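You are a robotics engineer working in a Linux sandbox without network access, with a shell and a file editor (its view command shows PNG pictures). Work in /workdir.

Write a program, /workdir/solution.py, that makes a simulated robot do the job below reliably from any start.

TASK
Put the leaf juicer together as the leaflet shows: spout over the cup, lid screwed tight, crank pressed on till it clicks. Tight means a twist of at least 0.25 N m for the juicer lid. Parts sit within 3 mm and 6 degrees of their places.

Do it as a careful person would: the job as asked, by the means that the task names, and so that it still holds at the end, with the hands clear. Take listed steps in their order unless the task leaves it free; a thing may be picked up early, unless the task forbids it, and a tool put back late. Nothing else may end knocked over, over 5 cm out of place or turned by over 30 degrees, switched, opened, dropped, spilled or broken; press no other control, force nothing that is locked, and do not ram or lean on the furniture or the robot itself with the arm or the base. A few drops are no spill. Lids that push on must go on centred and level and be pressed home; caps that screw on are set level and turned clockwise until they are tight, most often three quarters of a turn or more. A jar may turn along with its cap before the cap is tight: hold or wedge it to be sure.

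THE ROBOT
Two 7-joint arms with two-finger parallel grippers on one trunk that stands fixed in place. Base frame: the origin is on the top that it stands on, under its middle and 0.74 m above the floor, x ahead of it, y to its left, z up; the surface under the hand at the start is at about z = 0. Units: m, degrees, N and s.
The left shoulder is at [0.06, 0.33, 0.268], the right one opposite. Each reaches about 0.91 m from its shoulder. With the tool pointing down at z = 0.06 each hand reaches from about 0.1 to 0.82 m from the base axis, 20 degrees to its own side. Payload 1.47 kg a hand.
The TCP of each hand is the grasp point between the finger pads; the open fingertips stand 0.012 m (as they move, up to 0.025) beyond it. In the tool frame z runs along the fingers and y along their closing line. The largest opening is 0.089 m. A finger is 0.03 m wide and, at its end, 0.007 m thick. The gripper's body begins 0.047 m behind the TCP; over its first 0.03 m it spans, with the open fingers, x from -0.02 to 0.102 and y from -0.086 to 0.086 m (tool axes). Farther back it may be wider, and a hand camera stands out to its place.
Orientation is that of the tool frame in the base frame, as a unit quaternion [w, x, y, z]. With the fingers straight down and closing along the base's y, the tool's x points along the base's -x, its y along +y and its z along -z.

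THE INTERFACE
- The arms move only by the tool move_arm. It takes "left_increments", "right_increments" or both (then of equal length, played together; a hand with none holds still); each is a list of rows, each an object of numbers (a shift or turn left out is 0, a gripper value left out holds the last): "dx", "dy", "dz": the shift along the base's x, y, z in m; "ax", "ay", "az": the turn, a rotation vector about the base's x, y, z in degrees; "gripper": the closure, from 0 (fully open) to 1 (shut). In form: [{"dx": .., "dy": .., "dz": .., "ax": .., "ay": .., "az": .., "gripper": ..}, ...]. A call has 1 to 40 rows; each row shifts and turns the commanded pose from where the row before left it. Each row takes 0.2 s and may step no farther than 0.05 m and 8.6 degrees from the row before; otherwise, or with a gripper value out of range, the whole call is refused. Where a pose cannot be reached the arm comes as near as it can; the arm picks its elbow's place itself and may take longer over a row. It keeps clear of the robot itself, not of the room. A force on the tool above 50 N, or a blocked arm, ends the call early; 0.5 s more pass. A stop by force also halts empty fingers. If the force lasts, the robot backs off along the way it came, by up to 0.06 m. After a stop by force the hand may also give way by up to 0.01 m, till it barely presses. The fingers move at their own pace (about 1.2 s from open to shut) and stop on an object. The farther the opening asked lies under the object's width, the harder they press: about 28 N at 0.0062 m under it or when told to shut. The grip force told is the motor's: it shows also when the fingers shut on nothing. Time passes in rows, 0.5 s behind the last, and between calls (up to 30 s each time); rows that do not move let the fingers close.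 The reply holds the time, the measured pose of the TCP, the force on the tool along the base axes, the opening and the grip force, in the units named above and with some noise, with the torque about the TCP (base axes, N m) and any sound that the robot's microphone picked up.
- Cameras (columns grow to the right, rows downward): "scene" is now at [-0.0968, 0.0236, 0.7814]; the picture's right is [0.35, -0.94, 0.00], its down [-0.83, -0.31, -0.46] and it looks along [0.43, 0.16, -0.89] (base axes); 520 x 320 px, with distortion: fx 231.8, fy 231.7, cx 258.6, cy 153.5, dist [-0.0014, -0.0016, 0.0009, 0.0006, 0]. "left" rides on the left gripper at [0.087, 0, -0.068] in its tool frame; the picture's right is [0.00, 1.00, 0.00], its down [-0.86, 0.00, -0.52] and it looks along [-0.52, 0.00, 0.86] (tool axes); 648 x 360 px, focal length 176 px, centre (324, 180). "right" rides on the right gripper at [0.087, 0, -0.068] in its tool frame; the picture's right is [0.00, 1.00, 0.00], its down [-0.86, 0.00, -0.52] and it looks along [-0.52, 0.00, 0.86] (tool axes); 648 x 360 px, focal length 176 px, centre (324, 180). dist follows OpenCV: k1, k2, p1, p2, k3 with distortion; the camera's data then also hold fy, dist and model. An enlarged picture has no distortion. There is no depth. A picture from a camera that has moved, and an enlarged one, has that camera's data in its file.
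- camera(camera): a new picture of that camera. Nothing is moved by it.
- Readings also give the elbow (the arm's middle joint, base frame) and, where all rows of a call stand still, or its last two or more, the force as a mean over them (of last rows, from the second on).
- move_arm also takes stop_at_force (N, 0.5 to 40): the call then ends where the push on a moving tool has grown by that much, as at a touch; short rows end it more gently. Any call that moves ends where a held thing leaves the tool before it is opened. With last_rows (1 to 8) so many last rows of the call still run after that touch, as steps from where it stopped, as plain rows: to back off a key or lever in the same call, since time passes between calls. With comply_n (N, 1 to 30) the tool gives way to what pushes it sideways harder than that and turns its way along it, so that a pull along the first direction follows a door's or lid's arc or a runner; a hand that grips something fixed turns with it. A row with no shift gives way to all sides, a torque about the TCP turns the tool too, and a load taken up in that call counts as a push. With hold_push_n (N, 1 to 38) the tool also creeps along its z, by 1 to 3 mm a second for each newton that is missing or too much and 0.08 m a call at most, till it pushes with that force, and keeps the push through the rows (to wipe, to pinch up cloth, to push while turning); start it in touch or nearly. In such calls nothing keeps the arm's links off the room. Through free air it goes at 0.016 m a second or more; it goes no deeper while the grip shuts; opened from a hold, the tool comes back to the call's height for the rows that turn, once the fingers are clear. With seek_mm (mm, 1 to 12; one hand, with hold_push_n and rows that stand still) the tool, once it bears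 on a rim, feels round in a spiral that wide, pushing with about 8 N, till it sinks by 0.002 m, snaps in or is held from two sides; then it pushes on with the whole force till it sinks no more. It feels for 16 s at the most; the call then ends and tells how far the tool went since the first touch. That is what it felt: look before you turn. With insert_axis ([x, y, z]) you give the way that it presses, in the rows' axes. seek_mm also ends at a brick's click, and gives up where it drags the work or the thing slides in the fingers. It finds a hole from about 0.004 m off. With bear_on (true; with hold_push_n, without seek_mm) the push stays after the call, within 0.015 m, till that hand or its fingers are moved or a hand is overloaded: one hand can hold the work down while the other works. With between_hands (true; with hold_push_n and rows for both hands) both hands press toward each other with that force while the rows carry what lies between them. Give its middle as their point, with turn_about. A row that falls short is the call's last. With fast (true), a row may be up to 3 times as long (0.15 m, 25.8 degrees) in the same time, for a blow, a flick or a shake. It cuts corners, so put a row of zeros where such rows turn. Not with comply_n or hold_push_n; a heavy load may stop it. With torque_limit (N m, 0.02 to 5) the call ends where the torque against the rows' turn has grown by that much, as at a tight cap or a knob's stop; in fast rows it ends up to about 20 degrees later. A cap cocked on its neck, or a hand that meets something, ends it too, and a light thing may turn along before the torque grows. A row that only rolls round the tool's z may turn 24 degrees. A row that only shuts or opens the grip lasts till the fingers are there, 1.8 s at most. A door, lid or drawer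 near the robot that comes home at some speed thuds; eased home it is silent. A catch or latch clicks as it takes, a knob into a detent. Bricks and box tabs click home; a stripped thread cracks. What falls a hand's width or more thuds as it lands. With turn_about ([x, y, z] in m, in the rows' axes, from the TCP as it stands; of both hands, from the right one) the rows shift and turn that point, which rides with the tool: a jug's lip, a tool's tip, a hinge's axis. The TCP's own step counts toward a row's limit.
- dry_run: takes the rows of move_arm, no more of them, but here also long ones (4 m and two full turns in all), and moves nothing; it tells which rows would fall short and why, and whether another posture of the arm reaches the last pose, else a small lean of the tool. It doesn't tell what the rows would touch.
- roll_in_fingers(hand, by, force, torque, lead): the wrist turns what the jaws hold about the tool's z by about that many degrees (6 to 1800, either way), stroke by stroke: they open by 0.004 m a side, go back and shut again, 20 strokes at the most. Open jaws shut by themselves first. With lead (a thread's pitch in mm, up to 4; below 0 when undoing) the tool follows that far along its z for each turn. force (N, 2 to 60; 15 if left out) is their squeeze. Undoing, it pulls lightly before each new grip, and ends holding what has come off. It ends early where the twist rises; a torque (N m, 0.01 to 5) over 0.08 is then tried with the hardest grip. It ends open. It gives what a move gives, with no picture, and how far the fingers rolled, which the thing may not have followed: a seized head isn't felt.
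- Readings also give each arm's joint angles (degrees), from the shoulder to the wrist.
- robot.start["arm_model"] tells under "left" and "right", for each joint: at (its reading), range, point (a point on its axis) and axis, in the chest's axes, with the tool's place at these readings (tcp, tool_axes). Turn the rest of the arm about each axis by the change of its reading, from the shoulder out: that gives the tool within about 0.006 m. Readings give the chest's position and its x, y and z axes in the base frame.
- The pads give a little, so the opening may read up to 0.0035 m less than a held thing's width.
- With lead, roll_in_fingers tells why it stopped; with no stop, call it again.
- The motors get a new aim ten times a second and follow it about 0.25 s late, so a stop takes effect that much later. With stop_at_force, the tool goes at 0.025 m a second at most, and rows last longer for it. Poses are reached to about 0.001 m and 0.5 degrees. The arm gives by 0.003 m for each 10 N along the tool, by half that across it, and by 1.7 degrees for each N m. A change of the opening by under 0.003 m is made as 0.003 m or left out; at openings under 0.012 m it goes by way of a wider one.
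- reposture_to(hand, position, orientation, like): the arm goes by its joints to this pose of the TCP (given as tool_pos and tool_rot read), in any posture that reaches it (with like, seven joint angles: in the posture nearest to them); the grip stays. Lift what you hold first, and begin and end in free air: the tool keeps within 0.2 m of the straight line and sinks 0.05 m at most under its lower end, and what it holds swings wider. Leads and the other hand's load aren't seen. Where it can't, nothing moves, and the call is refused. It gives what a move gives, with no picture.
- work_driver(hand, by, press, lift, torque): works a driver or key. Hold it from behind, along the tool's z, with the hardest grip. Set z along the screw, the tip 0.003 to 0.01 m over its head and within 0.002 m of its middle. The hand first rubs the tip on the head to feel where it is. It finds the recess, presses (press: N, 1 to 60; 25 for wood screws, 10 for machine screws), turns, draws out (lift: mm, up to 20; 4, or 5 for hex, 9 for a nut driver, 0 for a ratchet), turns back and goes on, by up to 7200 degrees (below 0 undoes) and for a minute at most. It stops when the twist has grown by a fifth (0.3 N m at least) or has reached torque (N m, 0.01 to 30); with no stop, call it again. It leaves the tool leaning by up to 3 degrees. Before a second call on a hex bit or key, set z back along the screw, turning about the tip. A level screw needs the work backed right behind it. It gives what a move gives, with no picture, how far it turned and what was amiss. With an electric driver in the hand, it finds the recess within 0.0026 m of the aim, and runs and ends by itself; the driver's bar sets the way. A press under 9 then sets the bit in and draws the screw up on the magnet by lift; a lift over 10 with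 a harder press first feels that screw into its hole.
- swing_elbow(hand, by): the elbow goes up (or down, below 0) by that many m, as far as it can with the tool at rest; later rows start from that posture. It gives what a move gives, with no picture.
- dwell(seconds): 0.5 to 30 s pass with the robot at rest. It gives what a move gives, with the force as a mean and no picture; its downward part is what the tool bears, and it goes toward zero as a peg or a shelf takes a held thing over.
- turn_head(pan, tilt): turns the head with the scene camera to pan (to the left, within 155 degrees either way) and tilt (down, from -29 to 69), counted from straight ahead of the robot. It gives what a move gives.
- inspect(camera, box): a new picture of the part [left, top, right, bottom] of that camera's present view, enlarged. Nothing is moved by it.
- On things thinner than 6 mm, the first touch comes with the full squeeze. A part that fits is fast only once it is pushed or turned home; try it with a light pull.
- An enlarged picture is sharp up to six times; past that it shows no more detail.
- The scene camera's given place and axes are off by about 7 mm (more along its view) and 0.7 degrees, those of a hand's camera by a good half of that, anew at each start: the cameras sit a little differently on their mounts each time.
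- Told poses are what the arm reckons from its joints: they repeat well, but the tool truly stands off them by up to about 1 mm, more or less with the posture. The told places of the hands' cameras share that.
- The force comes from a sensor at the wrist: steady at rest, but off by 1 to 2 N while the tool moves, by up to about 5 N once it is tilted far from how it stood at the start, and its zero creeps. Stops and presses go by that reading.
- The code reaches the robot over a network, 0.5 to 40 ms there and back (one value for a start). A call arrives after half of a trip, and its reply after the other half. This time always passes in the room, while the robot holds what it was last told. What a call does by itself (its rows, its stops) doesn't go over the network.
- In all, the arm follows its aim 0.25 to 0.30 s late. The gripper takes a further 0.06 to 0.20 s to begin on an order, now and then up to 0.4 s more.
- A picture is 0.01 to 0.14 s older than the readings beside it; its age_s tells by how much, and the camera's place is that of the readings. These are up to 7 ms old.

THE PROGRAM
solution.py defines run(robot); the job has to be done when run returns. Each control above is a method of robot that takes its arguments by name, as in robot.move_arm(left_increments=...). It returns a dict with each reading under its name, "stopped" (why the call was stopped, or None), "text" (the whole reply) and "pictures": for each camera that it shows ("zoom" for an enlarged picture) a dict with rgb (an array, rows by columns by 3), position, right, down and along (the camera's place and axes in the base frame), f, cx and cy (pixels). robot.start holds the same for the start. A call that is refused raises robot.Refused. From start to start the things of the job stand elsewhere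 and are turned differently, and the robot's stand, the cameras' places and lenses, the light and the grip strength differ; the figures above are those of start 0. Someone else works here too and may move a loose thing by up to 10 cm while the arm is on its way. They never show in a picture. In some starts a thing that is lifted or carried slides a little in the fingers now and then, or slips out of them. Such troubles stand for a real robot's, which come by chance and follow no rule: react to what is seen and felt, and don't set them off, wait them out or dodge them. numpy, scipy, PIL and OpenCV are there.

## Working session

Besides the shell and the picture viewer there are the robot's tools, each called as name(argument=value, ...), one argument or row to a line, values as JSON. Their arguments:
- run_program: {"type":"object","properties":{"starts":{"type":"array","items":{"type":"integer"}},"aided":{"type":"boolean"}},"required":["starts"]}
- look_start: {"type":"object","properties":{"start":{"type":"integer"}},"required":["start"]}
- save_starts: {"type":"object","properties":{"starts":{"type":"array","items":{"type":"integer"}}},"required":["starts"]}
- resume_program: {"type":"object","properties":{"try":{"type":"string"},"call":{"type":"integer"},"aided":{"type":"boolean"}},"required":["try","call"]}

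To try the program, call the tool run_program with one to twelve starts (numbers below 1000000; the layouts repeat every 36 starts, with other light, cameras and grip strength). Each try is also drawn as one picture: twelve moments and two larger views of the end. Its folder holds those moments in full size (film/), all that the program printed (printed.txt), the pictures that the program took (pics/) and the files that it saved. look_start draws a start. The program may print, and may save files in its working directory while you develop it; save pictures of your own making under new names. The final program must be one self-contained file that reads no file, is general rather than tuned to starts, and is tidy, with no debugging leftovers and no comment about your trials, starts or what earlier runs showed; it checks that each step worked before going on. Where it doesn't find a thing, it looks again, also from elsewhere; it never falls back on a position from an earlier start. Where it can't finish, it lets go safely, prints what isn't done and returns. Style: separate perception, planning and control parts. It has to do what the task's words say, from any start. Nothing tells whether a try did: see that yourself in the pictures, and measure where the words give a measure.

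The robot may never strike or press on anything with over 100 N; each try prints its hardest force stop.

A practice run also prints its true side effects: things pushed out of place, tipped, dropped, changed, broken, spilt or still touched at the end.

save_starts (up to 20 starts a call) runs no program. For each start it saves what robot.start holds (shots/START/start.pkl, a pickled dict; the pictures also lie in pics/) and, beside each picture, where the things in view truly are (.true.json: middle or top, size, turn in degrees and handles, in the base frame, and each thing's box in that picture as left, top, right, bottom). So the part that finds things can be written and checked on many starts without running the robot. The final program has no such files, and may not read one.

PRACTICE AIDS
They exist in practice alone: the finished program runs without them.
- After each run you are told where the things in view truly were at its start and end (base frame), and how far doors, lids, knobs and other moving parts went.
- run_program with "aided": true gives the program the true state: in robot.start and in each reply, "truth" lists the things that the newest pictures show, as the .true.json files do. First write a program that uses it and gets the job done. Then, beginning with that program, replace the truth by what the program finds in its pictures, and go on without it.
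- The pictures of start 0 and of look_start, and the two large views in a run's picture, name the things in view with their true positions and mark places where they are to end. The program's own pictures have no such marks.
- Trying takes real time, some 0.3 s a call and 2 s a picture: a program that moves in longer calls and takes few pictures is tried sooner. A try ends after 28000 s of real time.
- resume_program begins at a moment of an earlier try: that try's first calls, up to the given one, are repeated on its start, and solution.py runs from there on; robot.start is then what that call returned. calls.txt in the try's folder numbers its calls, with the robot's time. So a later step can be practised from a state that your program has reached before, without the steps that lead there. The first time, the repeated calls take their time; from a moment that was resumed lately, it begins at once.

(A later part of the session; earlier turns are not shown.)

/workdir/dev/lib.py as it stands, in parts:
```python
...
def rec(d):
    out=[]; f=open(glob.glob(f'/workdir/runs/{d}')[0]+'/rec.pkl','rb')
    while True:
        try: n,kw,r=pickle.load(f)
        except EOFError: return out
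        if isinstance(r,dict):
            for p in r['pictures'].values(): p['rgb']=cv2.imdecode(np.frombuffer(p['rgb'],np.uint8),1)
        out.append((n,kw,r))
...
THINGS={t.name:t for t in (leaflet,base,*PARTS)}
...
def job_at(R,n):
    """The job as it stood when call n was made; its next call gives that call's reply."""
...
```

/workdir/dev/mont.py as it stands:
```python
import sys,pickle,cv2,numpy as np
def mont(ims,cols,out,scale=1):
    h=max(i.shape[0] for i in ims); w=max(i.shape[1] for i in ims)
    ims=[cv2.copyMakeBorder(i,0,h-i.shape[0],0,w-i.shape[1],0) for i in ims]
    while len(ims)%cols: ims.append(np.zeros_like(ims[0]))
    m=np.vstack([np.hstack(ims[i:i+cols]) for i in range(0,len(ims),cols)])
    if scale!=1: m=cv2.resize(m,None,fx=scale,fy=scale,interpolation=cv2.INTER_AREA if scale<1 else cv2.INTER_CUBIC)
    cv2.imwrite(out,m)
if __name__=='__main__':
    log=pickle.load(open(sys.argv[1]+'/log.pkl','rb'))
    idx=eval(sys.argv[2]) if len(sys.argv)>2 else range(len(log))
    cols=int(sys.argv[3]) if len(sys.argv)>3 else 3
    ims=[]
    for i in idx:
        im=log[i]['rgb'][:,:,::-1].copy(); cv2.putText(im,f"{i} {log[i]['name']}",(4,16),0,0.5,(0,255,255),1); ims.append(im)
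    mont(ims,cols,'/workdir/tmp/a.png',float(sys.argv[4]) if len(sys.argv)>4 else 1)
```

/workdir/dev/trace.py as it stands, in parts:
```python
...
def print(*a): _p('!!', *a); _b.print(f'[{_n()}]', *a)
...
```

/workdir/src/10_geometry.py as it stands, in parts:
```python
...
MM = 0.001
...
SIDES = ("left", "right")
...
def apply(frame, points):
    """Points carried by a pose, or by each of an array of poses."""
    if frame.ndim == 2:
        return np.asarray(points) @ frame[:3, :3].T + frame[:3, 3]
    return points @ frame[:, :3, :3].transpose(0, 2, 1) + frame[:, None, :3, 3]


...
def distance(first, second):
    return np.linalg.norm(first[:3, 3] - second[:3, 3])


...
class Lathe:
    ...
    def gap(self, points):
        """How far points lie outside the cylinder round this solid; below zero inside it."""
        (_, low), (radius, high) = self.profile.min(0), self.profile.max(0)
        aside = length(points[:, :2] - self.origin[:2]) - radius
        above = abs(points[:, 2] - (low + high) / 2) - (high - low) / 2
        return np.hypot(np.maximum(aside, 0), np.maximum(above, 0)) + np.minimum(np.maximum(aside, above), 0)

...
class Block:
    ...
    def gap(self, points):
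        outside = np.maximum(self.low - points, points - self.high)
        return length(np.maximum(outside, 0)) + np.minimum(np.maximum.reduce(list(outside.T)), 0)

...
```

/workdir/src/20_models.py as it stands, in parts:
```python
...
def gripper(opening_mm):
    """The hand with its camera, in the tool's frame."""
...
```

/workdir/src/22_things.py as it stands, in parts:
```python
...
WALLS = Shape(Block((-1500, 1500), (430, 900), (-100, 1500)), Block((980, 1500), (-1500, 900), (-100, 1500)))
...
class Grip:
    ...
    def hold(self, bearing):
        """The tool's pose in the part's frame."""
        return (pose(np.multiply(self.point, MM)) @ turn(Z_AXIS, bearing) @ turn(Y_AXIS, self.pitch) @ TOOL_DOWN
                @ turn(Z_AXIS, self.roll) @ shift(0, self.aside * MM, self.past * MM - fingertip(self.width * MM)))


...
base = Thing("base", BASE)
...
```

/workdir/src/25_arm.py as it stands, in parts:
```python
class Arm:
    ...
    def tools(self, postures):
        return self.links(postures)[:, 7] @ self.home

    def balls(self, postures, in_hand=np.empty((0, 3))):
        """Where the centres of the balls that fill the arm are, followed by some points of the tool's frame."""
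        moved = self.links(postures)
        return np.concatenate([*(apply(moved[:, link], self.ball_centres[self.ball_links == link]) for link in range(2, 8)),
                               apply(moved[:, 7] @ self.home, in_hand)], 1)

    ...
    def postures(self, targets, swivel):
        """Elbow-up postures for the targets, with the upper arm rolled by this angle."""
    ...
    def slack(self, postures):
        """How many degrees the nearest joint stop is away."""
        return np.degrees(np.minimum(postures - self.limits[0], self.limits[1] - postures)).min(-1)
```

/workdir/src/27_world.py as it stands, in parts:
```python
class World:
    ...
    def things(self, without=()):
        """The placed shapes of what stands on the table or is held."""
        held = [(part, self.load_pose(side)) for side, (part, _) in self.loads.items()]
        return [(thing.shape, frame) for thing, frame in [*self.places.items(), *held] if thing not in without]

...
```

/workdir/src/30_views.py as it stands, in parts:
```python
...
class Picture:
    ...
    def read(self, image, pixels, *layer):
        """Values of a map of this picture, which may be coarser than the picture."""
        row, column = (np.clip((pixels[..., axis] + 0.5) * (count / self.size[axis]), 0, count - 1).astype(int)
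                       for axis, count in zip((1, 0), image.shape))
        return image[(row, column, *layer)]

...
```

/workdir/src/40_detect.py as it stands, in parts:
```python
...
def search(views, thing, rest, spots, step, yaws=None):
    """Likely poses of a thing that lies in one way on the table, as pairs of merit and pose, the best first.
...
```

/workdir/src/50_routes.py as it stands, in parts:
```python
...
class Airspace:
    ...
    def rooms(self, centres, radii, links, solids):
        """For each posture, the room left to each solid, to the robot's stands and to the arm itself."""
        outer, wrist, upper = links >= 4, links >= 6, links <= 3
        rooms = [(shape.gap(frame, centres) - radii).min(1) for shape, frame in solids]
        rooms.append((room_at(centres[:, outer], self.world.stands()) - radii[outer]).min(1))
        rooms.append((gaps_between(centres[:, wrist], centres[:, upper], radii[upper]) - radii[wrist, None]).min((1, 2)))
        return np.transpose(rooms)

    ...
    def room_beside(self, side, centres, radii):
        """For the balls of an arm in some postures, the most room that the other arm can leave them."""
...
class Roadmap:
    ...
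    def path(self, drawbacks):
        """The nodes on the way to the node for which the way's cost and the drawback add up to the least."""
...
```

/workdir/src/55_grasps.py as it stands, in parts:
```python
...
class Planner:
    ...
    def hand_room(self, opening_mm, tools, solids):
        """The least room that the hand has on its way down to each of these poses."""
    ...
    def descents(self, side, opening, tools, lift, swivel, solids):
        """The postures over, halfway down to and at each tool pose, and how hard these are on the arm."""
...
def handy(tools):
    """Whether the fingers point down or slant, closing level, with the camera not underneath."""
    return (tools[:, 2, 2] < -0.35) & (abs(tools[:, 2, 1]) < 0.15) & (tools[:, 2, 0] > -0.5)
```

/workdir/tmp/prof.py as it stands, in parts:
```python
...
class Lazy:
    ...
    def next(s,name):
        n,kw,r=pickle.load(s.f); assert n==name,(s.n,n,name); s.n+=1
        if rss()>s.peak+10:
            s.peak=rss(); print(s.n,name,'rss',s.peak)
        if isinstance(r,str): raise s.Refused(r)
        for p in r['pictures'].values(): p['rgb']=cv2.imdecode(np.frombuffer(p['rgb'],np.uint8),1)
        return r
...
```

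```bash
cd /workdir; dev/t 023_start30 290 520 170 | grep -v "load lid" | head -70; cat > tmp/d6.py <<'E'
exec(open('/workdir/dev/lib.py').read())
R=rec('023_start30'); j=job_at(R,290); w=j.world
print(np.degrees(w.arms['left'].limits)); print(np.degrees(w.postures['left']))
E
python3 tmp/d6.py
```

```text
[290] free_roll (np.float64(0.0), np.float64(0.0))
[290] !! Trouble: the hand has no room to turn the lid.
[292] plan lid left pitch 0 0 seat cost 1.1 (0.5 0.5) 0.2s
[294]   go left 1 [  2. -63.   0. 153.   0.  90. -14.] off 1
[300]   locate lid agr 0.78 v0.8 d [-1.4  0.1 -0.9] [-0.1 -0.1  0.5] [238.6 324.6 143.4] yaw -15 tilt 0.3
[307]   go left 1 [  2. -63.   0. 153.   0.  91. -13.] off 0
[313]   locate auger agr 0.10 v0.2 d [ 0.2  0.2 -0. ] [-0.  0. -0.] [239.8 324.4  99.5] yaw -30 tilt 0.0
[316]   locate auger agr 0.32 v0.3 d [-0.4 -0.3  0. ] [ 0. -0.  0.] [239.2 323.9  99.5] yaw -30 tilt 0.0
[321]   locate seal ring agr 0.17 v0.1 d [ 0.1 -0.  -0. ] [0. 0. 0.] [238.4 325.2 148. ] yaw 45 tilt 0.0
[323]   touched 2.8 above target [238.4 325.  155.8] yaw -15 tilt 0.5
[327]   locate seal ring agr 0.13 v0.1 d [-0.6  0.2  0. ] [-0. -0. -0.] [237.7 325.4 148. ] yaw 45 tilt 0.0
[332]   locate bowl agr 0.63 v0.4 d [ 0.8  0.  -0.2] [ 0.  -0.   0.7] [240.7 324.5  77.8] yaw -90 tilt 0.0
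[334]   touched 4.7 above target [240.2 324.5 144.7] yaw -15 tilt 0.4
[335]    reply move_arm {'hold_push_n': 5} ["left joints allow a turn about the tool's z of: [150.0, -170.0]"]
[336] free_roll (np.float64(0.0), np.float64(0.0))
[336] !! Trouble: the hand has no room to turn the lid.
[338] plan lid left pitch 0 0 seat cost 4.1 (2.0 2.0) 0.2s
[340]   go left 1 [  2. -63.   0. 153.  -0.  90.  17.] off 0
[346]   locate lid agr 0.70 v0.8 d [-1.5  1.4 -0.6] [-0.  -0.1 -0.8] [239.1 325.8 143.8] yaw -16 tilt 0.2
[353]   go left 1 [  2. -63.   0. 153.   0.  91.  17.] off 1
[359]   locate auger agr 0.11 v0.3 d [-0.   0.8 -0. ] [-0. -0.  0.] [239.1 324.7  99.5] yaw -30 tilt 0.0
[362]   locate auger agr 0.38 v0.3 d [-0.2 -1.3  0. ] [ 0. -0.  0.] [238.9 322.6  99.5] yaw -30 tilt 0.0
[367]   locate seal ring agr 0.20 v0.1 d [-0.1 -0.4  0. ] [ 0. -0. -0.] [238.1 324.8 148. ] yaw 45 tilt 0.0
[369]   touched 1.8 above target [238.9 325.3 154.8] yaw -16 tilt 0.5
[373]   locate seal ring agr 0.19 v0.1 d [-0.2  0.5  0. ] [-0. -0. -0.] [238.  325.7 148. ] yaw 45 tilt 0.0
[379]   locate seal ring agr 0.17 v0.1 d [-0.  -0.6  0. ] [ 0. -0.  0.] [238.2 324.6 148. ] yaw 45 tilt 0.0
[384]   locate bowl agr 0.64 v0.3 d [ 0.4  0.7 -0. ] [-0.   0.  -0.2] [241.1 325.2  78. ] yaw -90 tilt 0.0
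[386]   touched 4.5 above target [240.8 325.  144.5] yaw -16 tilt 0.3
[387]    reply move_arm {'hold_push_n': 5} ["left joints allow a turn about the tool's z of: [180.0, -150.0]"]
[388] free_roll (np.float64(0.0), np.float64(0.0))
[388] !! Trouble: the hand has no room to turn the lid.
[390] plan lid left pitch 0 0 seat cost 7.1 (3.5 3.5) 1.5s
[392]   go left 1 [  1. -63.   0. 153.   0.  90.  46.] off 1
[398]   locate lid agr 0.72 v0.9 d [-1.4  0.2 -0.7] [ 0.2 -0.1  0.9] [239.6 325.1 143.8] yaw -15 tilt 0.1
[405]   go left 1 [  2. -63.   0. 153.   0.  91.  47.] off 0
[411]   locate auger agr 0.12 v0.3 d [ 0.3  0.  -0. ] [-0.  0.  0.] [239.2 322.7  99.5] yaw -30 tilt 0.0
[414]   locate auger agr 0.33 v0.4 d [ 1.1 -0.9 -0.1] [0. 0. 0.] [240.  321.7  99.4] yaw -30 tilt 0.0
[419]   locate seal ring agr 0.17 v0.1 d [ 0.2 -0.3  0. ] [ 0.  0. -0.] [238.5 324.9 148. ] yaw 45 tilt 0.0
[421]   touched 2.0 above target [238.5 325.6 155. ] yaw -17 tilt 0.1
[425]   locate seal ring agr 0.13 v0.1 d [-0.1 -0.2  0. ] [ 0. -0.  0.] [238.1 325.  148. ] yaw 45 tilt 0.0
[427]   touched 1.3 above target [238.9 326.1 154.3] yaw -16 tilt 0.1
[428]    reply move_arm {'hold_push_n': 8, 'seek_mm': 3, 'insert_axis': [0, 0, -1]} ["left joints allow a turn about the tool's z of: [200.0, -120.0]", 'the left tool wen
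[429]   touched -8.9 above target [237.4 326.  144.1] yaw -18 tilt 0.5
[432]   locate bowl agr 0.75 v0.2 d [-0.3  1.2  0.1] [-0.  0. -0.] [240.8 326.4  78.1] yaw -90 tilt 0.0
[435]   locate bowl agr 0.74 v0.2 d [ 0.6  1.2 -0. ] [-0.   0.  -0.1] [241.3 327.5  78. ] yaw -90 tilt 0.0
[437]   touched 5.0 above target [241.  327.6 145. ] yaw -17 tilt 0.4
[438]    reply move_arm {'hold_push_n': 5} ["left joints allow a turn about the tool's z of: [210.0, -120.0]"]
[439] free_roll (np.float64(0.0), np.float64(0.0))
[439] !! Trouble: the hand has no room to turn the lid.
[441] plan lid left pitch 0 0 seat cost 10.2 (5.0 5.1) 1.4s
[443]   go left 1 [  1. -63.   0. 153.   0.  90.  74.] off 1
[449]   locate lid agr 0.67 v0.9 d [-1.8 -1.4 -0.9] [ 0.2 -0.1  1. ] [239.1 326.1 143.6] yaw -16 tilt 0.2
[456]   go left 1 [  2. -63.   0. 153.  -0.  91.  77.] off 1
[462]   locate auger agr 0.09 v0.3 d [-0.1  0.3 -0. ] [-0. -0. -0.] [239.9 322.   99.5] yaw -30 tilt 0.0
[465]   locate auger agr 0.34 v0.4 d [ 0.4 -0.  -0. ] [-0.  0. -0.] [240.4 321.7  99.5] yaw -30 tilt 0.0
[468]   locate auger agr 0.09 v0.3 d [-0.2  0.1 -0. ] [-0. -0. -0.] [240.3 321.8  99.5] yaw -30 tilt 0.0
[471]   locate auger agr 0.30 v0.3 d [ 1.6 -0.4 -0. ] [0. 0. 0.] [242.  321.3  99.5] yaw -30 tilt 0.1
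[474]   locate auger agr 0.07 v0.3 d [-0.1 -0.2  0. ] [ 0. -0. -0.] [241.9 321.1  99.5] yaw -30 tilt 0.0
[477]   locate auger agr 0.38 v0.3 d [ 1. -1.  0.] [ 0.  0. -0.] [243.  320.3  99.5] yaw -30 tilt 0.0
[482]   locate seal ring agr 0.13 v0.1 d [ 0.1 -0.5  0. ] [ 0.  0. -0.] [238.4 324.7 148. ] yaw 45 tilt 0.0
[484]   touched 3.1 above target [238.6 325.4 156.1] yaw -19 tilt 0.2
[488]   locate seal ring agr 0.17 v0.1 d [-0.3  0.   0. ] [ 0. -0.  0.] [238.  325.2 148. ] yaw 45 tilt 0.0
[490]   touched 3.3 above target [237.8 324.8 156.3] yaw -19 tilt 0.2
[491]    reply move_arm {'hold_push_n': 8, 'seek_mm': 3, 'insert_axis': [0, 0, -1]} ["left joints allow a turn about the tool's z of: [230.0, -90.0]", 'the left tool went
[496]   locate seal ring agr 0.19 v0.1 d [ 0.  -0.3  0. ] [ 0. -0. -0.] [238.3 324.9 148. ] yaw 45 tilt 0.0
[499]   locate seal ring agr 0.65 v0.1 d [-0.6 -1.9  0.1] [ 0. -0.  0.] [237.6 323.3 148.1] yaw 45 tilt 0.0
[502]   locate seal ring agr 0.19 v0.1 d [-0.3 -0.5  0. ] [ 0. -0. -0.] [237.3 322.9 148. ] yaw 45 tilt 0.0
[504]   touched 3.0 above target [239.  323.6 156. ] yaw -19 tilt 0.2
[505]    reply move_arm {'hold_push_n': 8, 'seek_mm': 3, 'insert_axis': [0, 0, -1]} ["left joints allow a turn about the tool's z of: [230.0, -90.0]", 'the left tool went
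[506]   touched 2.1 above target [240.1 322.6 155. ] yaw -20 tilt 0.3
[[-175. -116. -175.   -3. -175.  -95. -175.]
 [ 175.  118.  175.  181.  175.  178.  175.]]
[  2.6 -61.4   0.  169.5  -0.5  74.7 -12.8]
```

run_program(
  starts=[31,32,33,34,35,0,1,5],
)

```text
start 31: the program ran to its end; ended at 525 s after 365 calls; force stops 0; side effects: none; picture: runs/024_start31/film.png
truly, at the start (base frame, m): juice cup middle [0.222, -0.13, 0.026], turned 0.0 degrees; foam sieve middle [0.362, 0.056, 0.012], turned 130.0 degrees; spouted bowl middle [0.434, -0.114, 0.035], turned 43.0 degrees; strainer basket middle [0.71, -0.464, 0.031], turned 145.0 degrees; seal ring middle [0.575, -0.236, 0.005], turned -24.0 degrees; juicer auger middle [0.515, -0.597, 0.053], turned -118.0 degrees; juicer lid middle [0.381, -0.047, 0.022], turned -12.0 degrees; juicer crank middle [0.054, -0.173, 0.011], turned 30.0 degrees; juicer leaflet middle [0.232, -0.574, 0.133], turned 122.0 degrees
truly, at the end (base frame, m): juice cup middle [0.368, -0.21, 0.038], turned 165.0 degrees; foam sieve middle [0.369, -0.21, 0.062], turned 70.0 degrees; spouted bowl middle [0.405, -0.245, 0.113], turned 135.0 degrees; juicer auger middle [0.416, -0.256, 0.152], turned -72.0 degrees; juicer lid middle [0.416, -0.257, 0.157], turned -56.0 degrees; juicer crank middle [0.392, -0.233, 0.211], turned 136.0 degrees
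[364] The juicer is put together.
[365] cpu 31.4

start 32: the program ran to its end; ended at 578 s after 418 calls; force stops 0; side effects: none; picture: runs/024_start32/film.png
truly, at the start (base frame, m): juice cup middle [0.109, -0.001, 0.026], turned -2.0 degrees; foam sieve middle [0.224, -0.132, 0.012], turned -165.0 degrees; spouted bowl middle [0.178, 0.203, 0.035], turned -47.0 degrees; strainer basket middle [0.315, 0.208, 0.031], turned 171.0 degrees; seal ring middle [0.39, 0.06, 0.005], turned -96.0 degrees; juicer auger middle [0.208, 0.48, 0.053], turned -153.0 degrees; juicer lid middle [0.242, -0.221, 0.022], turned -175.0 degrees; juicer crank middle [0.379, -0.212, 0.011], turned -96.0 degrees; juicer leaflet middle [0.57, 0.118, 0.133], turned -97.0 degrees
truly, at the end (base frame, m): juice cup middle [0.238, 0.009, 0.038], turned -91.0 degrees; foam sieve middle [0.238, 0.009, 0.062], turned -166.0 degrees; spouted bowl middle [0.239, 0.058, 0.113], turned -90.0 degrees; juicer auger middle [0.239, 0.074, 0.152], turned -108.0 degrees; juicer lid middle [0.239, 0.074, 0.157], turned -177.0 degrees; juicer crank middle [0.239, 0.041, 0.211], turned -91.0 degrees; juicer leaflet middle [0.57, 0.118, 0.133], turned -97.0 degrees
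[417] The juicer is put together.
[418] cpu 37.3

start 33: the program ran to its end; ended at 569 s after 402 calls; force stops 0; side effects: none; picture: runs/024_start33/film.png
truly, at the start (base frame, m): juice cup middle [0.284, 0.402, 0.026], turned 98.0 degrees; foam sieve middle [0.233, 0.051, 0.012], turned -92.0 degrees; spouted bowl middle [0.615, 0.374, 0.035], turned -33.0 degrees; strainer basket middle [0.562, 0.469, 0.031], turned 146.0 degrees; seal ring middle [0.554, 0.267, 0.005], turned -85.0 degrees; juicer auger middle [0.509, 0.36, 0.053], turned 110.0 degrees; juicer lid middle [0.166, 0.191, 0.022], turned -158.0 degrees; juicer crank middle [0.071, 0.067, 0.011], turned 141.0 degrees; juicer leaflet middle [0.577, 0.029, 0.133], turned -143.0 degrees
truly, at the end (base frame, m): juice cup middle [0.28, 0.226, 0.038], turned 12.0 degrees; foam sieve middle [0.28, 0.227, 0.062], turned -61.0 degrees; spouted bowl middle [0.316, 0.263, 0.113], turned -135.0 degrees; strainer basket middle [0.328, 0.275, 0.127], turned 116.0 degrees; seal ring middle [0.327, 0.275, 0.153], turned -37.0 degrees; juicer auger middle [0.327, 0.274, 0.152], turned 96.0 degrees; juicer lid middle [0.328, 0.274, 0.157], turned 169.0 degrees; juicer crank middle [0.304, 0.25, 0.211], turned -135.0 degrees; juicer leaflet middle [0.577, 0.029, 0.133], turned -143.0 degrees
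[52] Trouble: the cup isn't under the hand.
[401] The juicer is put together.
[402] cpu 35.0

start 34: the program ran to its end; ended at 562 s after 399 calls; force stops 0; side effects: none; picture: runs/024_start34/film.png
truly, at the start (base frame, m): juice cup middle [0.107, -0.162, 0.026], turned 164.0 degrees; foam sieve middle [0.289, -0.342, 0.012], turned 6.0 degrees; spouted bowl middle [0.269, 0.141, 0.035], turned -16.0 degrees; strainer basket middle [0.469, -0.032, 0.031], turned 165.0 degrees; seal ring middle [0.136, -0.074, 0.005], turned 124.0 degrees; juicer auger middle [0.219, 0.025, 0.053], turned 175.0 degrees; juicer lid middle [0.251, -0.469, 0.022], turned 66.0 degrees; juicer leaflet middle [0.563, -0.326, 0.133], turned -71.0 degrees
truly, at the end (base frame, m): juice cup middle [0.239, -0.241, 0.038], turned -61.0 degrees; foam sieve middle [0.239, -0.241, 0.062], turned 7.0 degrees; spouted bowl middle [0.238, -0.192, 0.113], turned -90.0 degrees; juicer auger middle [0.239, -0.176, 0.152], turned 161.0 degrees; juicer lid middle [0.238, -0.176, 0.157], turned 108.0 degrees; juicer crank middle [0.239, -0.208, 0.211], turned -90.0 degrees; juicer leaflet middle [0.563, -0.326, 0.133], turned -71.0 degrees
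[398] The juicer is put together.
[399] cpu 38.6

start 35: the program ran to its end; ended at 536 s after 371 calls; force stops 0; side effects: none; picture: runs/024_start35/film.png
truly, at the start (base frame, m): juice cup middle [0.288, 0.102, 0.026], turned 14.0 degrees; foam sieve middle [0.323, -0.003, 0.012], turned -133.0 degrees; spouted bowl middle [0.198, 0.348, 0.035], turned -176.0 degrees; strainer basket middle [0.534, 0.487, 0.031], turned -152.0 degrees; seal ring middle [0.425, 0.62, 0.005], turned -40.0 degrees; juicer auger middle [0.397, 0.364, 0.053], turned 2.0 degrees; juicer lid middle [0.161, 0.218, 0.022], turned -164.0 degrees; juicer crank middle [0.109, -0.058, 0.011], turned 106.0 degrees; juicer leaflet middle [0.613, 0.123, 0.133], turned -124.0 degrees
truly, at the end (base frame, m): juice cup middle [0.281, 0.227, 0.038], turned 44.0 degrees; foam sieve middle [0.281, 0.226, 0.062], turned -104.0 degrees; spouted bowl middle [0.316, 0.263, 0.113], turned -135.0 degrees; strainer basket middle [0.328, 0.274, 0.127], turned 179.0 degrees; seal ring middle [0.328, 0.274, 0.153], turned -148.0 degrees; juicer auger middle [0.328, 0.274, 0.152], turned -15.0 degrees; juicer lid middle [0.328, 0.274, 0.157], turned 168.0 degrees; juicer crank middle [0.304, 0.25, 0.211], turned -135.0 degrees; juicer leaflet middle [0.613, 0.123, 0.133], turned -124.0 degrees
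[370] The juicer is put together.
[371] cpu 32.4

start 0: the program ran to its end; ended at 393 s after 321 calls; force stops 0; side effects: none; picture: runs/024_start0/film.png
truly, at the start (base frame, m): juice cup middle [0.521, 0.388, 0.026], turned -133.0 degrees; foam sieve middle [0.701, 0.464, 0.012], turned 28.0 degrees; spouted bowl middle [0.221, 0.184, 0.035], turned 116.0 degrees; strainer basket middle [0.056, 0.203, 0.031], turned -150.0 degrees; seal ring middle [0.44, 0.123, 0.005], turned 13.0 degrees; juicer auger middle [0.332, 0.36, 0.053], turned 9.0 degrees; juicer lid middle [0.425, 0.509, 0.022], turned -156.0 degrees; juicer crank middle [0.563, 0.178, 0.011], turned -4.0 degrees; juicer leaflet middle [0.221, 0.594, 0.133], turned 34.0 degrees
truly, at the end (base frame, m): juice cup middle [0.428, 0.268, 0.038], turned 104.0 degrees; foam sieve middle [0.428, 0.268, 0.062], turned 11.0 degrees; spouted bowl middle [0.391, 0.232, 0.113], turned 45.0 degrees; strainer basket middle [0.379, 0.22, 0.127], turned 171.0 degrees; seal ring middle [0.38, 0.22, 0.153], turned 16.0 degrees; juicer auger middle [0.157, 0.348, 0.018], turned -18.0 degrees; juicer lid middle [0.425, 0.509, 0.022], turned -156.0 degrees; juicer crank middle [0.563, 0.178, 0.011], turned -4.0 degrees; juicer leaflet middle [0.221, 0.594, 0.133], turned 34.0 degrees
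[81] Trouble: the cup slipped out of the fingers.
[116]    [refused] reposture_to it found no way there; nothing moved
[300] Trouble: the auger slipped out of the fingers.
[306] Trouble: neither hand can bring the auger to its place.
[311] Trouble: neither hand can bring the auger to its place.
[316] Trouble: neither hand can bring the auger to its place.
[321] Trouble: neither hand can bring the auger to its place.
[321] Giving up: neither hand can bring the auger to its place. Not fitted: auger, lid, crank.
[321] cpu 37.1

start 1: the program ran to its end; ended at 533 s after 413 calls; force stops 0; side effects: juicer lid is still touched; picture: runs/024_start1/film.png
truly, at the start (base frame, m): juice cup middle [0.168, -0.45, 0.026], turned -176.0 degrees; foam sieve middle [0.394, -0.396, 0.012], turned 148.0 degrees; spouted bowl middle [0.171, -0.214, 0.035], turned -64.0 degrees; strainer basket middle [0.177, -0.033, 0.031], turned -22.0 degrees; seal ring middle [0.204, 0.165, 0.005], turned -83.0 degrees; juicer auger middle [0.406, -0.148, 0.053], turned 13.0 degrees; juicer lid middle [0.262, -0.661, 0.022], turned 85.0 degrees; juicer crank middle [0.401, -0.604, 0.011], turned 121.0 degrees; juicer leaflet middle [0.631, -0.343, 0.133], turned -93.0 degrees
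truly, at the end (base frame, m): juice cup middle [0.238, -0.342, 0.038], turned 169.0 degrees; foam sieve middle [0.238, -0.342, 0.062], turned -152.0 degrees; spouted bowl middle [0.416, -0.147, 0.035], turned -79.0 degrees; strainer basket middle [0.413, -0.131, 0.049], turned 4.0 degrees; seal ring middle [0.413, -0.132, 0.075], turned 37.0 degrees; juicer auger middle [0.413, -0.13, 0.074], turned 127.0 degrees; juicer lid middle [0.413, -0.131, 0.087], turned -152.0 degrees; juicer crank middle [0.401, -0.604, 0.011], turned 121.0 degrees; juicer leaflet middle [0.631, -0.343, 0.133], turned -93.0 degrees
[234] Trouble: the auger slipped out of the fingers.
[295] Trouble: the lid slipped out of the fingers.
[346] Trouble: the hand has no room to turn the lid.
[405] Trouble: the lid doesn't go onto the seal ring.
[413] Giving up: something is in the way of the lid. Not fitted: lid, crank.
[413] cpu 40.4

start 5: the program ran to its end; ended at 632 s after 440 calls; force stops 0; side effects: none; picture: runs/024_start5/film.png
truly, at the start (base frame, m): juice cup middle [0.093, -0.074, 0.026], turned -159.0 degrees; foam sieve middle [0.03, 0.105, 0.012], turned -71.0 degrees; spouted bowl middle [0.269, -0.179, 0.035], turned 68.0 degrees; strainer basket middle [0.513, -0.088, 0.031], turned 157.0 degrees; seal ring middle [0.368, -0.117, 0.005], turned -23.0 degrees; juicer auger middle [0.378, 0.046, 0.053], turned 78.0 degrees; juicer lid middle [0.109, 0.183, 0.022], turned -130.0 degrees; juicer crank middle [-0.044, 0.254, 0.011], turned 138.0 degrees
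truly, at the end (base frame, m): juice cup middle [0.156, 0.073, 0.038], turned -140.0 degrees; foam sieve middle [0.156, 0.073, 0.062], turned -148.0 degrees; spouted bowl middle [0.192, 0.037, 0.113], turned 136.0 degrees; juicer auger middle [0.204, 0.026, 0.152], turned 56.0 degrees; juicer lid middle [0.203, 0.026, 0.157], turned 170.0 degrees; juicer crank middle [-0.044, 0.254, 0.011], turned 138.0 degrees
[153] Trouble: the bowl slipped out of the fingers.
[341] Trouble: the lid isn't under the hand.
[424] Trouble: neither hand can bring the crank to its place.
[429] Trouble: neither hand can bring the crank to its place.
[434] Trouble: neither hand can bring the crank to its place.
[439] Trouble: neither hand can bring the crank to its place.
[439] Giving up: neither hand can bring the crank to its place. Not fitted: crank.
[440] cpu 53.5
```

```bash
cd /workdir; dev/t 024_start0 290 330 200; dev/t 024_start5 405 440 200; dev/t 024_start1 295 413 170 | grep -v "load lid"
```

```text
[293]   locate auger agr 0.87 v1.0 d [-0.  -0.2  0.2] [-0.1 -0.1 -0. ] [332.  358.8   0.2] yaw -0 tilt 0.1
[299]   load auger agr 0.90 v0.8 d [ 0.   0.2 -0.7] [-0.2 -0.2  0. ] [331.9 358.8 143.7] yaw -0 tilt 0.1
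[300]    reply reposture_to {'hand': 'left'} ['stopped (left hand): the held thing left the tool; the commanded pose is now the measured one']
[300] !! Trouble: the auger slipped out of the fingers.
[303]   go left 1 [ 30. -34.   0. 126.  -0.  88. -65.] off 0
[306] identify left auger [157.  347.6] -> ('auger', '[172.1 398.6  17.6] yaw -18 tilt 90.0') (aug 90 0.79) 
[306] !! Trouble: neither hand can bring the auger to its place.
[308]   go left 1 [-10. -52.   0. 135.  -0.  97. -65.] off 1
[311] identify left auger [158.  347.8] -> ('auger', '[173.8 397.5  17.6] yaw -18 tilt 90.0') (aug 90 0.76) 
[311] !! Trouble: neither hand can bring the auger to its place.
[313]   go left 1 [-10. -52.   0. 135.  -0.  97. -65.] off 1
[316] identify left auger [158.  347.8] -> ('auger', '[173.7 397.6  17.6] yaw -18 tilt 90.0') (aug 90 0.77) 
[316] !! Trouble: neither hand can bring the auger to its place.
[318]   go left 1 [-10. -52.   0. 135.  -0.  97. -65.] off 1
[321] identify left auger [158.  347.8] -> ('auger', '[173.8 397.5  17.6] yaw -18 tilt 90.0') (aug 90 0.76) 
[321] !! Trouble: neither hand can bring the auger to its place.
[321] !! Giving up: neither hand can bring the auger to its place. Not fitted: auger, lid, crank.
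[321] !! cpu 37.1
[419]    reply roll_in_fingers {'hand': 'right', 'by': 120.0, 'force': 25, 'torque': 0.4, 'lead': 4} ['fingers rolled: 10.0', 'strokes: 2', 'stopped: the twist at the wrist rose to the torque asked fo
[424]   locate lid agr 0.73 v0.8 d [-0.7  0.5 -0.1] [ 0.3  0.2 -2.6] [203.7  26.1 135.9] yaw 177 tilt 0.4
[424]   locate lid agr 0.75 v0.8 d [-0.9  0.7  0.1] [ 0.8  0.5 -2.4] [203.5  26.3 136.1] yaw 177 tilt 1.0
[424] !! Trouble: neither hand can bring the crank to its place.
[426]   go left 1 [-170.  -34.    0.  126.    0.   88.   65.] off 5
[429] identify left crank [-42.7 251.6] -> ('crank', '[-35.2 214.   11. ] yaw 138 tilt 90.0') (cra 90 0.71) 
[429] !! Trouble: neither hand can bring the crank to its place.
[431]   go left 1 [-170.  -34.    0.  126.    0.   88.   65.] off 5
[434] identify left crank [-42.7 251.6] -> ('crank', '[-35.1 214.   11. ] yaw 138 tilt 90.0') (cra 90 0.70) 
[434] !! Trouble: neither hand can bring the crank to its place.
[436]   go left 1 [-170.  -34.    0.  126.    0.   88.   65.] off 5
[439] identify left crank [-42.7 251.6] -> ('crank', '[-35.1 214.   11. ] yaw 138 tilt 90.0') (cra 90 0.72) 
[439] !! Trouble: neither hand can bring the crank to its place.
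[439] !! Giving up: neither hand can bring the crank to its place. Not fitted: crank.
[440] !! cpu 53.5
[295]    reply move_arm {} ["right joints allow a turn about the tool's z of: [110.0, -250.0]", 'stopped in row 9 (right hand): the held thing left the tool; the commande
[295] !! Trouble: the lid slipped out of the fingers.
[299]   go right 1 [-50. -34.   0. 126.  -0.  88. 135.] off 1
[302] identify right lid [ 249.8 -673.5] -> ('lid', '[ 248.  -669.5    0. ] yaw 113 tilt 0.0') (lid 0 0.79) (lid 0 0.72) (lid 0 0.72) (lid 0 0.71) 
[302] plan lid right pitch 0 0 seat cost 1.2 (0.0 0.4) 0.1s
[304]   go right 1 [-61. -13.   0. 138.  -0.  55. 141.] off 1
[307] identify right lid [ 248.  -669.5] -> ('lid', '[ 249.5 -668.3    0. ] yaw 112 tilt 0.0') (lid 0 0.86) (lid 0 0.76) (lid 0 0.75) (lid 0 0.74) 
[313]   locate lid agr 0.79 v1.0 d [0.1 0.5 0.2] [-0.1 -0.2  0.9] [ 249.5 -667.8    0.2] yaw 113 tilt 0.2
[320]   go right 1 [ 17. -62.   0. 152.  -0.  89. 137.] off 1
[326]   locate auger agr 0.88 v0.3 d [-0.5 -2.  -0.1] [ 0.1 -0.   0. ] [ 238.8 -275.7   99.4] yaw 1 tilt 0.1
[329]   locate auger agr 0.89 v0.2 d [ 0.1 -0.4 -0. ] [0. 0. 0.] [ 238.9 -276.1   99.5] yaw 1 tilt 0.0
[334]   locate seal ring agr 1.00 v0.1 d [-0.4 -0.9 -0.1] [ 0. -0.  0.] [ 238.4 -276.2  147.9] yaw 105 tilt 0.0
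[339]   locate bowl agr 0.86 v0.2 d [-0.4 -0.7  0.1] [ 0.  -0.   0.1] [ 238.1 -276.3   78.1] yaw -90 tilt 0.0
[342]   locate bowl agr 0.95 v0.2 d [-0.1 -0.3  0.1] [ 0.  -0.  -0.1] [ 238.  -276.6   78.1] yaw -90 tilt 0.0
[344]   touched 4.3 above target [ 238.5 -276.8  144.3] yaw -160 tilt 0.3
[345]    reply move_arm {'hold_push_n': 5} ["right joints allow a turn about the tool's z of: [50.0, -360.0]"]
[346] free_roll (np.float64(0.0), np.float64(0.0))
[346] !! Trouble: the hand has no room to turn the lid.
[348] plan lid left pitch 0 0 seat cost 0.5 (0.0 0.0) 0.1s
[352]   go right 3 [-150.   23.    0.   64.    0.   92.  135.] off 4
[353]   go left 1 [ 73.  34.   0.  61.   0.  85. 138.] off 1
[359]   locate lid agr 0.78 v0.9 d [0.1 1.3 0.5] [-0.1 -0.1 -0. ] [ 238.9 -275.4  144.8] yaw -160 tilt 0.4
[366]   go left 1 [ 74.  34.   0.  62.  -0.  85. 134.] off 2
[372]   locate auger agr 0.07 v0.3 d [-0.2  0.1  0. ] [-0. -0.  0.] [ 238.7 -276.    99.5] yaw 1 tilt 0.0
[375]   locate auger agr 0.27 v0.3 d [ 0.7 -0.7  0. ] [ 0.  0. -0.] [ 239.5 -276.8   99.5] yaw 1 tilt 0.0
[380]   locate seal ring agr 0.17 v0.1 d [ 0.   0.3 -0. ] [-0. -0.  0.] [ 238.4 -275.9  148. ] yaw 105 tilt 0.0
[382]   touched 4.4 above target [ 237.6 -276.4  157.4] yaw -162 tilt 0.2
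[386]   locate seal ring agr 0.16 v0.1 d [ 0.7  0.4 -0. ] [-0.  0.  0.] [ 239.1 -275.8  148. ] yaw 105 tilt 0.0
[388]   touched 4.2 above target [ 238.  -277.1  157.2] yaw -162 tilt 0.3
[389]    reply move_arm {'hold_push_n': 8, 'seek_mm': 3, 'insert_axis': [0, 0, -1]} ["left joints allow a turn about the tool's z of: [330.0, -50.0]", 'the left tool went
[390]   touched 2.9 above target [ 238.4 -274.6  155.9] yaw -161 tilt 1.1
[394]   locate seal ring agr 0.29 v0.2 d [ 0.6  0.5 -0.1] [-0.  0.  0.] [ 239.  -275.6  147.9] yaw 105 tilt 0.0
[397]   locate seal ring agr 0.94 v0.0 d [-1.5 -2.5  0.3] [ 0. -0.  0.] [ 237.5 -278.1  148.3] yaw 105 tilt 0.0
[400]   locate seal ring agr 0.00 v0.0 d [0. 0. 0.] [0. 0. 0.] [ 237.5 -278.1  148. ] yaw 105 tilt 0.0
[402]   touched 4.2 above target [ 237.7 -278.2  157.2] yaw -161 tilt 0.4
[403]    reply move_arm {'hold_push_n': 8, 'seek_mm': 3, 'insert_axis': [0, 0, -1]} ["left joints allow a turn about the tool's z of: [190.0, -40.0]", 'the left tool went
[404]   touched 3.8 above target [ 237.2 -278.4  156.8] yaw -161 tilt 1.0
[405] !! Trouble: the lid doesn't go onto the seal ring.
[407]   go right 1 [-110.   23.    0.   64.    0.   92.  135.] off 3
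[409]   go left 2 [ 53.  23.   0.  93.  -0.  64. 128.] off 0
[413]   touched 70.2 above target [ 413.6 -130.9   67.2] yaw -150 tilt 0.0
[413] !! Giving up: something is in the way of the lid. Not fitted: lid, crank.
[413] !! cpu 40.4
```

View /workdir/runs/024_start0/film.png

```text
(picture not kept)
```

```bash
cd /workdir; cat tmp/slips.py; cat > tmp/land.py <<'E'
import glob,re,os
for d in sorted(glob.glob('/workdir/runs/*')):
    f=d+'/trace.txt'
    if not os.path.exists(f): continue
    L=open(f).read().split('\n'); base=None
    for i,l in enumerate(L):
        m=re.search(r'locate base.*\] \[([^\]]*)\] yaw',l)
        if m: base=m.group(1)
        m=re.search(r'Trouble: the (.*) slipped',l)
        if m:
            p=m.group(1)
            prev=next((x for x in L[i::-1] if re.search(r'locate %s agr'%p,x)),'')
            nxt=next((x for x in L[i:] if 'identify' in x and "('%s'"%p in x and 'NO' not in x),'')
            how=L[i-1].split()[2] if len(L[i-1].split())>2 else ''
            print(os.path.basename(d),l.split()[0],p,how,'from',re.findall(r'\[([^\]]*)\] yaw',prev)[-1:], 'to',re.findall(r"'(\[.*tilt [\d.]*)'",nxt),nxt.split()[:1],'base',base)
E
python3 tmp/land.py
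```

```text
exec(open('/workdir/dev/lib.py').read())
import re
for d in sorted(glob.glob('runs/*/trace.txt')):
    t=open(d).read(); ms=re.findall(r'\[(\d+)\] !! Trouble: the (.*) slipped',t)
    if not ms: continue
    R=rec(d.split('/')[1])
    for n,p in ms:
        n=int(n); c,k,r=R[n]; side=k.get('hand') or [s for s in SIDES if s+'_increments' in k][0] if c!='inspect' else k['camera']
        prev=next(R[i][2] for i in range(n-1,-1,-1) if isinstance(R[i][2],dict) and 'left_tool_pos' in R[i][2])
        print(d.split('/')[1],n,p,c,side,np.array(prev[side+'_tool_pos']),'->',np.array(r.get(side+'_tool_pos',0)),'dt %.1f'%(r.get('clock',0)-prev['clock']),r['stopped'],[l for l in r['text'].split('\n') if 'heard' in l or 'sound' in l])
018_start27 [229] seal ring reposture_to from ['116.8 -28.2   0.4'] to [] [] base  236.4 -175.5   -0.2
018_start27 [295] auger move_arm from [' 364.9 -186.5   -0.2'] to [] [] base  236.4 -175.5   -0.2
018_start27 [405] crank move_arm from [' 419.8 -581.7   11.5'] to [] [] base  236.4 -175.5   -0.2
018_start27 [432] crank reposture_to from [' 383.7 -667.2   11.6'] to [] [] base  236.4 -175.5   -0.2
018_start27 [526] crank reposture_to from ['219.7  15.3  -0.2'] to [] [] base  236.4 -175.5   -0.2
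018_start7 [55] cup move_arm from [' 332.7 -466.2    0.1'] to [] [] base None
019_start0 [137] bowl move_arm from ['226.7 169.2   0.4'] to [] [] base 379.4 220.8  -0.1
019_start3 [238] auger move_arm from ['228.2 189.9   0.2'] to [] [] base  187.6 -224.8   -0.3
019_start4 [96] sieve move_arm from [' 434.6 -543.2    0.1'] to [] [] base  291.9 -237.5    0.1
019_start4 [120] sieve move_arm from [' 437.3 -542.9    0.1'] to [] [] base  291.9 -237.5    0.1
019_start7 [360] crank move_arm from [' 528.6 -500.5   10.7'] to [] [] base  292.2 -238.    -0.1
019_start8 [59] cup reposture_to from [' 268.5 -123.    -0.1'] to [] [] base None
020_start15 [167] basket reposture_to from ['-72.9 -77.5   0.5'] to [] [] base  292.3 -238.6   -0.3
020_start15 [384] crank move_arm from ['194.  170.6  -0. '] to [] [] base  292.3 -238.6   -0.3
022_start8 [97] sieve reposture_to from ['-27.  158.5   0.9'] to ['[114.5  59.6   0. ] yaw 0 tilt 0.0'] ['[103]'] base 328.3 272.6   0. 
022_start8 [295] lid reposture_to from ['217.7  76.4   0.5'] to ['[532.3 266.9  30.2] yaw -169 tilt 90.0'] ['[302]'] base 328.7 274.6   0.1
022_start8 [412] crank move_arm from ['111.9 -62.7  10.8'] to ['[111.8 -66.2  11. ] yaw -124 tilt 90.0'] ['[420]'] base 328.7 274.6   0.1
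023_start21 [259] auger move_arm from ['172.1 325.7  -0. '] to ['[174.1 321.6   0. ] yaw -0 tilt 0.0'] ['[267]'] base 239.1 125.5   0.2
023_start23 [268] lid reposture_to from [' 187.7 -148.2    0.5'] to ['[404.7 144.9  35.5] yaw -111 tilt 157.0'] ['[276]'] base 256.8 202.2  -0.2
023_start23 [390] crank move_arm from ['-39.2 -93.5  11.9'] to ['[ 180.2 -115.7   11. ] yaw -54 tilt 90.0'] ['[396]'] base 256.8 202.2  -0.2
023_start23 [412] crank move_arm from [' 180.1 -113.8   11.3'] to ['[213.9 -41.3   0. ] yaw -93 tilt 0.0'] ['[420]'] base 256.8 202.2  -0.2
023_start26 [356] crank move_arm from ['163.6 116.7   0.3'] to ['[262.8 119.5  11. ] yaw 178 tilt 90.0'] ['[363]'] base 327.3 273.3  -0.2
023_start28 [182] basket move_arm from ['288.9 427.8   0.5'] to ['[277.1 428.4   0. ] yaw 0 tilt 0.0'] ['[188]'] base 187.2 -25.2  -0.1
024_start0 [81] cup reposture_to from ['521.9 387.5   0.6'] to ['[527.5 330.1   0. ] yaw -0 tilt 0.0'] ['[87]'] base None
024_start0 [300] auger reposture_to from ['332.  358.8   0.2'] to ['[172.1 398.6  17.6] yaw -18 tilt 90.0'] ['[306]'] base 381.6 220.7  -0. 
024_start1 [234] auger move_arm from [' 406.1 -147.7    0.5'] to ['[ 384.2 -147.7   17.6] yaw -95 tilt 90.0'] ['[242]'] base  238.  -275.    -0.1
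024_start1 [295] lid move_arm from [' 261.4 -661.8    0.1'] to ['[ 248.  -669.5    0. ] yaw 113 tilt 0.0'] ['[302]'] base  238.  -275.    -0.1
024_start5 [153] bowl move_arm from [' 263.1 -193.9    0.3'] to ['[ 228.  -311.8   26.5] yaw -166 tilt 90.0'] ['[160]'] base 203.4  26.6   0.1
```

```bash
cd /workdir; cat > tmp/why.py <<'E'
exec(open('/workdir/dev/lib.py').read())
def why(j,part,grips_):
    w=j.world; P=j.planner; place=w.places[part]; solids=w.things(without=[part])+[(WALLS,w.table)]
    lift=P.lift(part,place)
    for g in grips_:
        for b in g.bearings:
            h=g.hold(b); t=(place@h)[None]
            if not handy(t)[0]: continue
            own=part.shape.gap(np.eye(4),apply(h,gripper(round(g.width+g.spare)).skin)).min()
            room=P.hand_room(g.width+g.spare,t,solids)[0]
            s=f'w{g.width} p{g.pitch} r{g.roll} b{b} z {t[0,:3,2]} own {own*1000:.0f} hand {room*1000:.0f}'
            if room>0.002:
              for side in SIDES:
                arm=w.arms[side]; best=None
                for sw in (0,35,-35,70,-70):
                    ps,st=P.descents(side,(g.width+g.spare)*MM,t,lift,sw,solids)
                    c,r,l=j.airspace.balls(side,ps.reshape(-1,7),(g.width+g.spare)*MM); bb=l<8
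                    large=[(s_,f) for s_,f in solids if s_.radius>0.1]
                    ro=j.airspace.rooms(c[:,bb],r[bb],l[bb],large).min(0); top=j.airspace.rooms(c[:1],r,l,large).min()
                    be=j.airspace.room_beside(side,c,r).min(); err=distance(arm.tools(ps[2])[0],t[0])
                    key=(min(st[0],1e3),err>0.001,-min(ro.min(),top,be))
                    if best is None or key<best[0]: best=(key,f' | {side[0]} sw{sw} c{st[0]:.1f} err{err*1000:.0f} slack{arm.slack(ps).min():.0f} stands{ro[-2]*1000:.0f} self{ro[-1]*1000:.0f} oth{ro[:-2].min()*1000:.0f} top{top*1000:.0f} bes{be*1000:.0f}')
                s+=best[1]
            print(s)
if __name__=='__main__':
    R=rec(sys.argv[1]); j=job_at(R,int(sys.argv[2])); part=THINGS[sys.argv[3]]
    if len(sys.argv)>4: j.world.places[part]=eval(sys.argv[4])
    print(j.world.places[part][:3,3], j.world.fitted and j.world.fitted[-1].name)
    why(j,part,part.grips+part.other_grips)
E
python3 tmp/why.py 024_start5 424 crank;  python3 tmp/why.py 024_start0 306 auger "flat_pose(.1738,.3975,0,-18)@auger.rest_poses[1]"; grep -n "neither" runs/022_start13/trace.txt | head -1
```

```text
[-0.03  0.22  0.01] auger
w22 p65 r0 b90 z [-0.28 -0.31 -0.91] own 5 hand -33
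w22 p-65 r0 b270 z [-0.28 -0.31 -0.91] own 5 hand -33
w22 p90 r0 b90 z [ 0. -0. -1.] own 4 hand -3
w22 p-90 r0 b270 z [ 0. -0. -1.] own 4 hand 19 | l sw70 cinf err0 slack-12 stands-29 self-20 oth131 top26 bes200 | r sw70 cinf err0 slack54 stands24 self262 oth-4 top-4 bes71
w22 p115 r0 b90 z [ 0.28  0.31 -0.91] own 1 hand 100 | l sw0 c5.5 err0 slack4 stands54 self103 oth113 top22 bes200 | r sw-70 cinf err0 slack12 stands-1 self258 oth17 top-1 bes92
w22 p-115 r0 b270 z [ 0.28  0.31 -0.91] own 1 hand 100 | l sw0 c3.7 err0 slack8 stands54 self102 oth113 top59 bes200 | r sw-70 cinf err0 slack12 stands-1 self258 oth17 top-1 bes131
w20.6 p90 r90 b65 z [ 0.31 -0.28 -0.91] own 8 hand 4 | l sw-70 cinf err0 slack-8 stands2 self118 oth22 top32 bes200 | r sw-70 cinf err0 slack34 stands7 self258 oth-12 top3 bes84
w20.6 p90 r90 b90 z [ 0. -0. -1.] own 8 hand 15 | l sw70 cinf err0 slack-12 stands-26 self-20 oth108 top28 bes200 | r sw70 cinf err0 slack3 stands40 self262 oth5 top9 bes84
w20.6 p90 r90 b115 z [-0.31  0.28 -0.91] own 8 hand 17 | l sw-70 cinf err0 slack-3 stands7 self129 oth104 top41 bes200 | r sw70 cinf err0 slack34 stands25 self242 oth6 top17 bes79
w20.6 p90 r-90 b65 z [ 0.31 -0.28 -0.91] own 8 hand 4 | l sw-70 cinf err0 slack-2 stands2 self118 oth22 top32 bes200 | r sw-70 cinf err0 slack34 stands7 self258 oth-12 top3 bes88
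w20.6 p90 r-90 b90 z [ 0. -0. -1.] own 8 hand 15 | l sw70 cinf err0 slack-12 stands-26 self-21 oth108 top28 bes200 | r sw70 cinf err0 slack68 stands39 self262 oth5 top9 bes84
w20.6 p90 r-90 b115 z [-0.31  0.28 -0.91] own 8 hand 17 | l sw-70 cinf err0 slack-3 stands7 self129 oth104 top41 bes200 | r sw70 cinf err0 slack56 stands25 self242 oth6 top17 bes79
w42.2 p90 r90 b65 z [ 0.31 -0.28 -0.91] own 8 hand -9
w42.2 p90 r90 b90 z [ 0. -0. -1.] own 8 hand -6
w42.2 p90 r90 b115 z [-0.31  0.28 -0.91] own 8 hand -9
w42.2 p90 r-90 b65 z [ 0.31 -0.28 -0.91] own 8 hand -9
w42.2 p90 r-90 b90 z [ 0. -0. -1.] own 8 hand -6
w42.2 p90 r-90 b115 z [-0.31  0.28 -0.91] own 8 hand -9
[0.17 0.4  0.02] seal ring
w12 p-25 r0 b270 z [ 0.28  0.86 -0.42] own 8 hand -22
w35.2 p65 r0 b90 z [ 0.13  0.4  -0.91] own 8 hand -32
w35.2 p-65 r0 b270 z [ 0.13  0.4  -0.91] own 8 hand -32
w35.2 p90 r0 b90 z [-0.  0. -1.] own 8 hand -2
w35.2 p-90 r0 b270 z [-0. -0. -1.] own 8 hand -2
w35.2 p115 r0 b90 z [-0.13 -0.4  -0.91] own 8 hand 7 | l sw0 cinf err0 slack-0 stands17 self66 oth43 top4 bes200 | r sw-35 cinf err102 slack-4 stands2 self256 oth109 top-12 bes-14
w35.2 p-115 r0 b270 z [-0.13 -0.4  -0.91] own 8 hand -11
146:[371] !! Trouble: neither hand can bring the crank to its place.
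```

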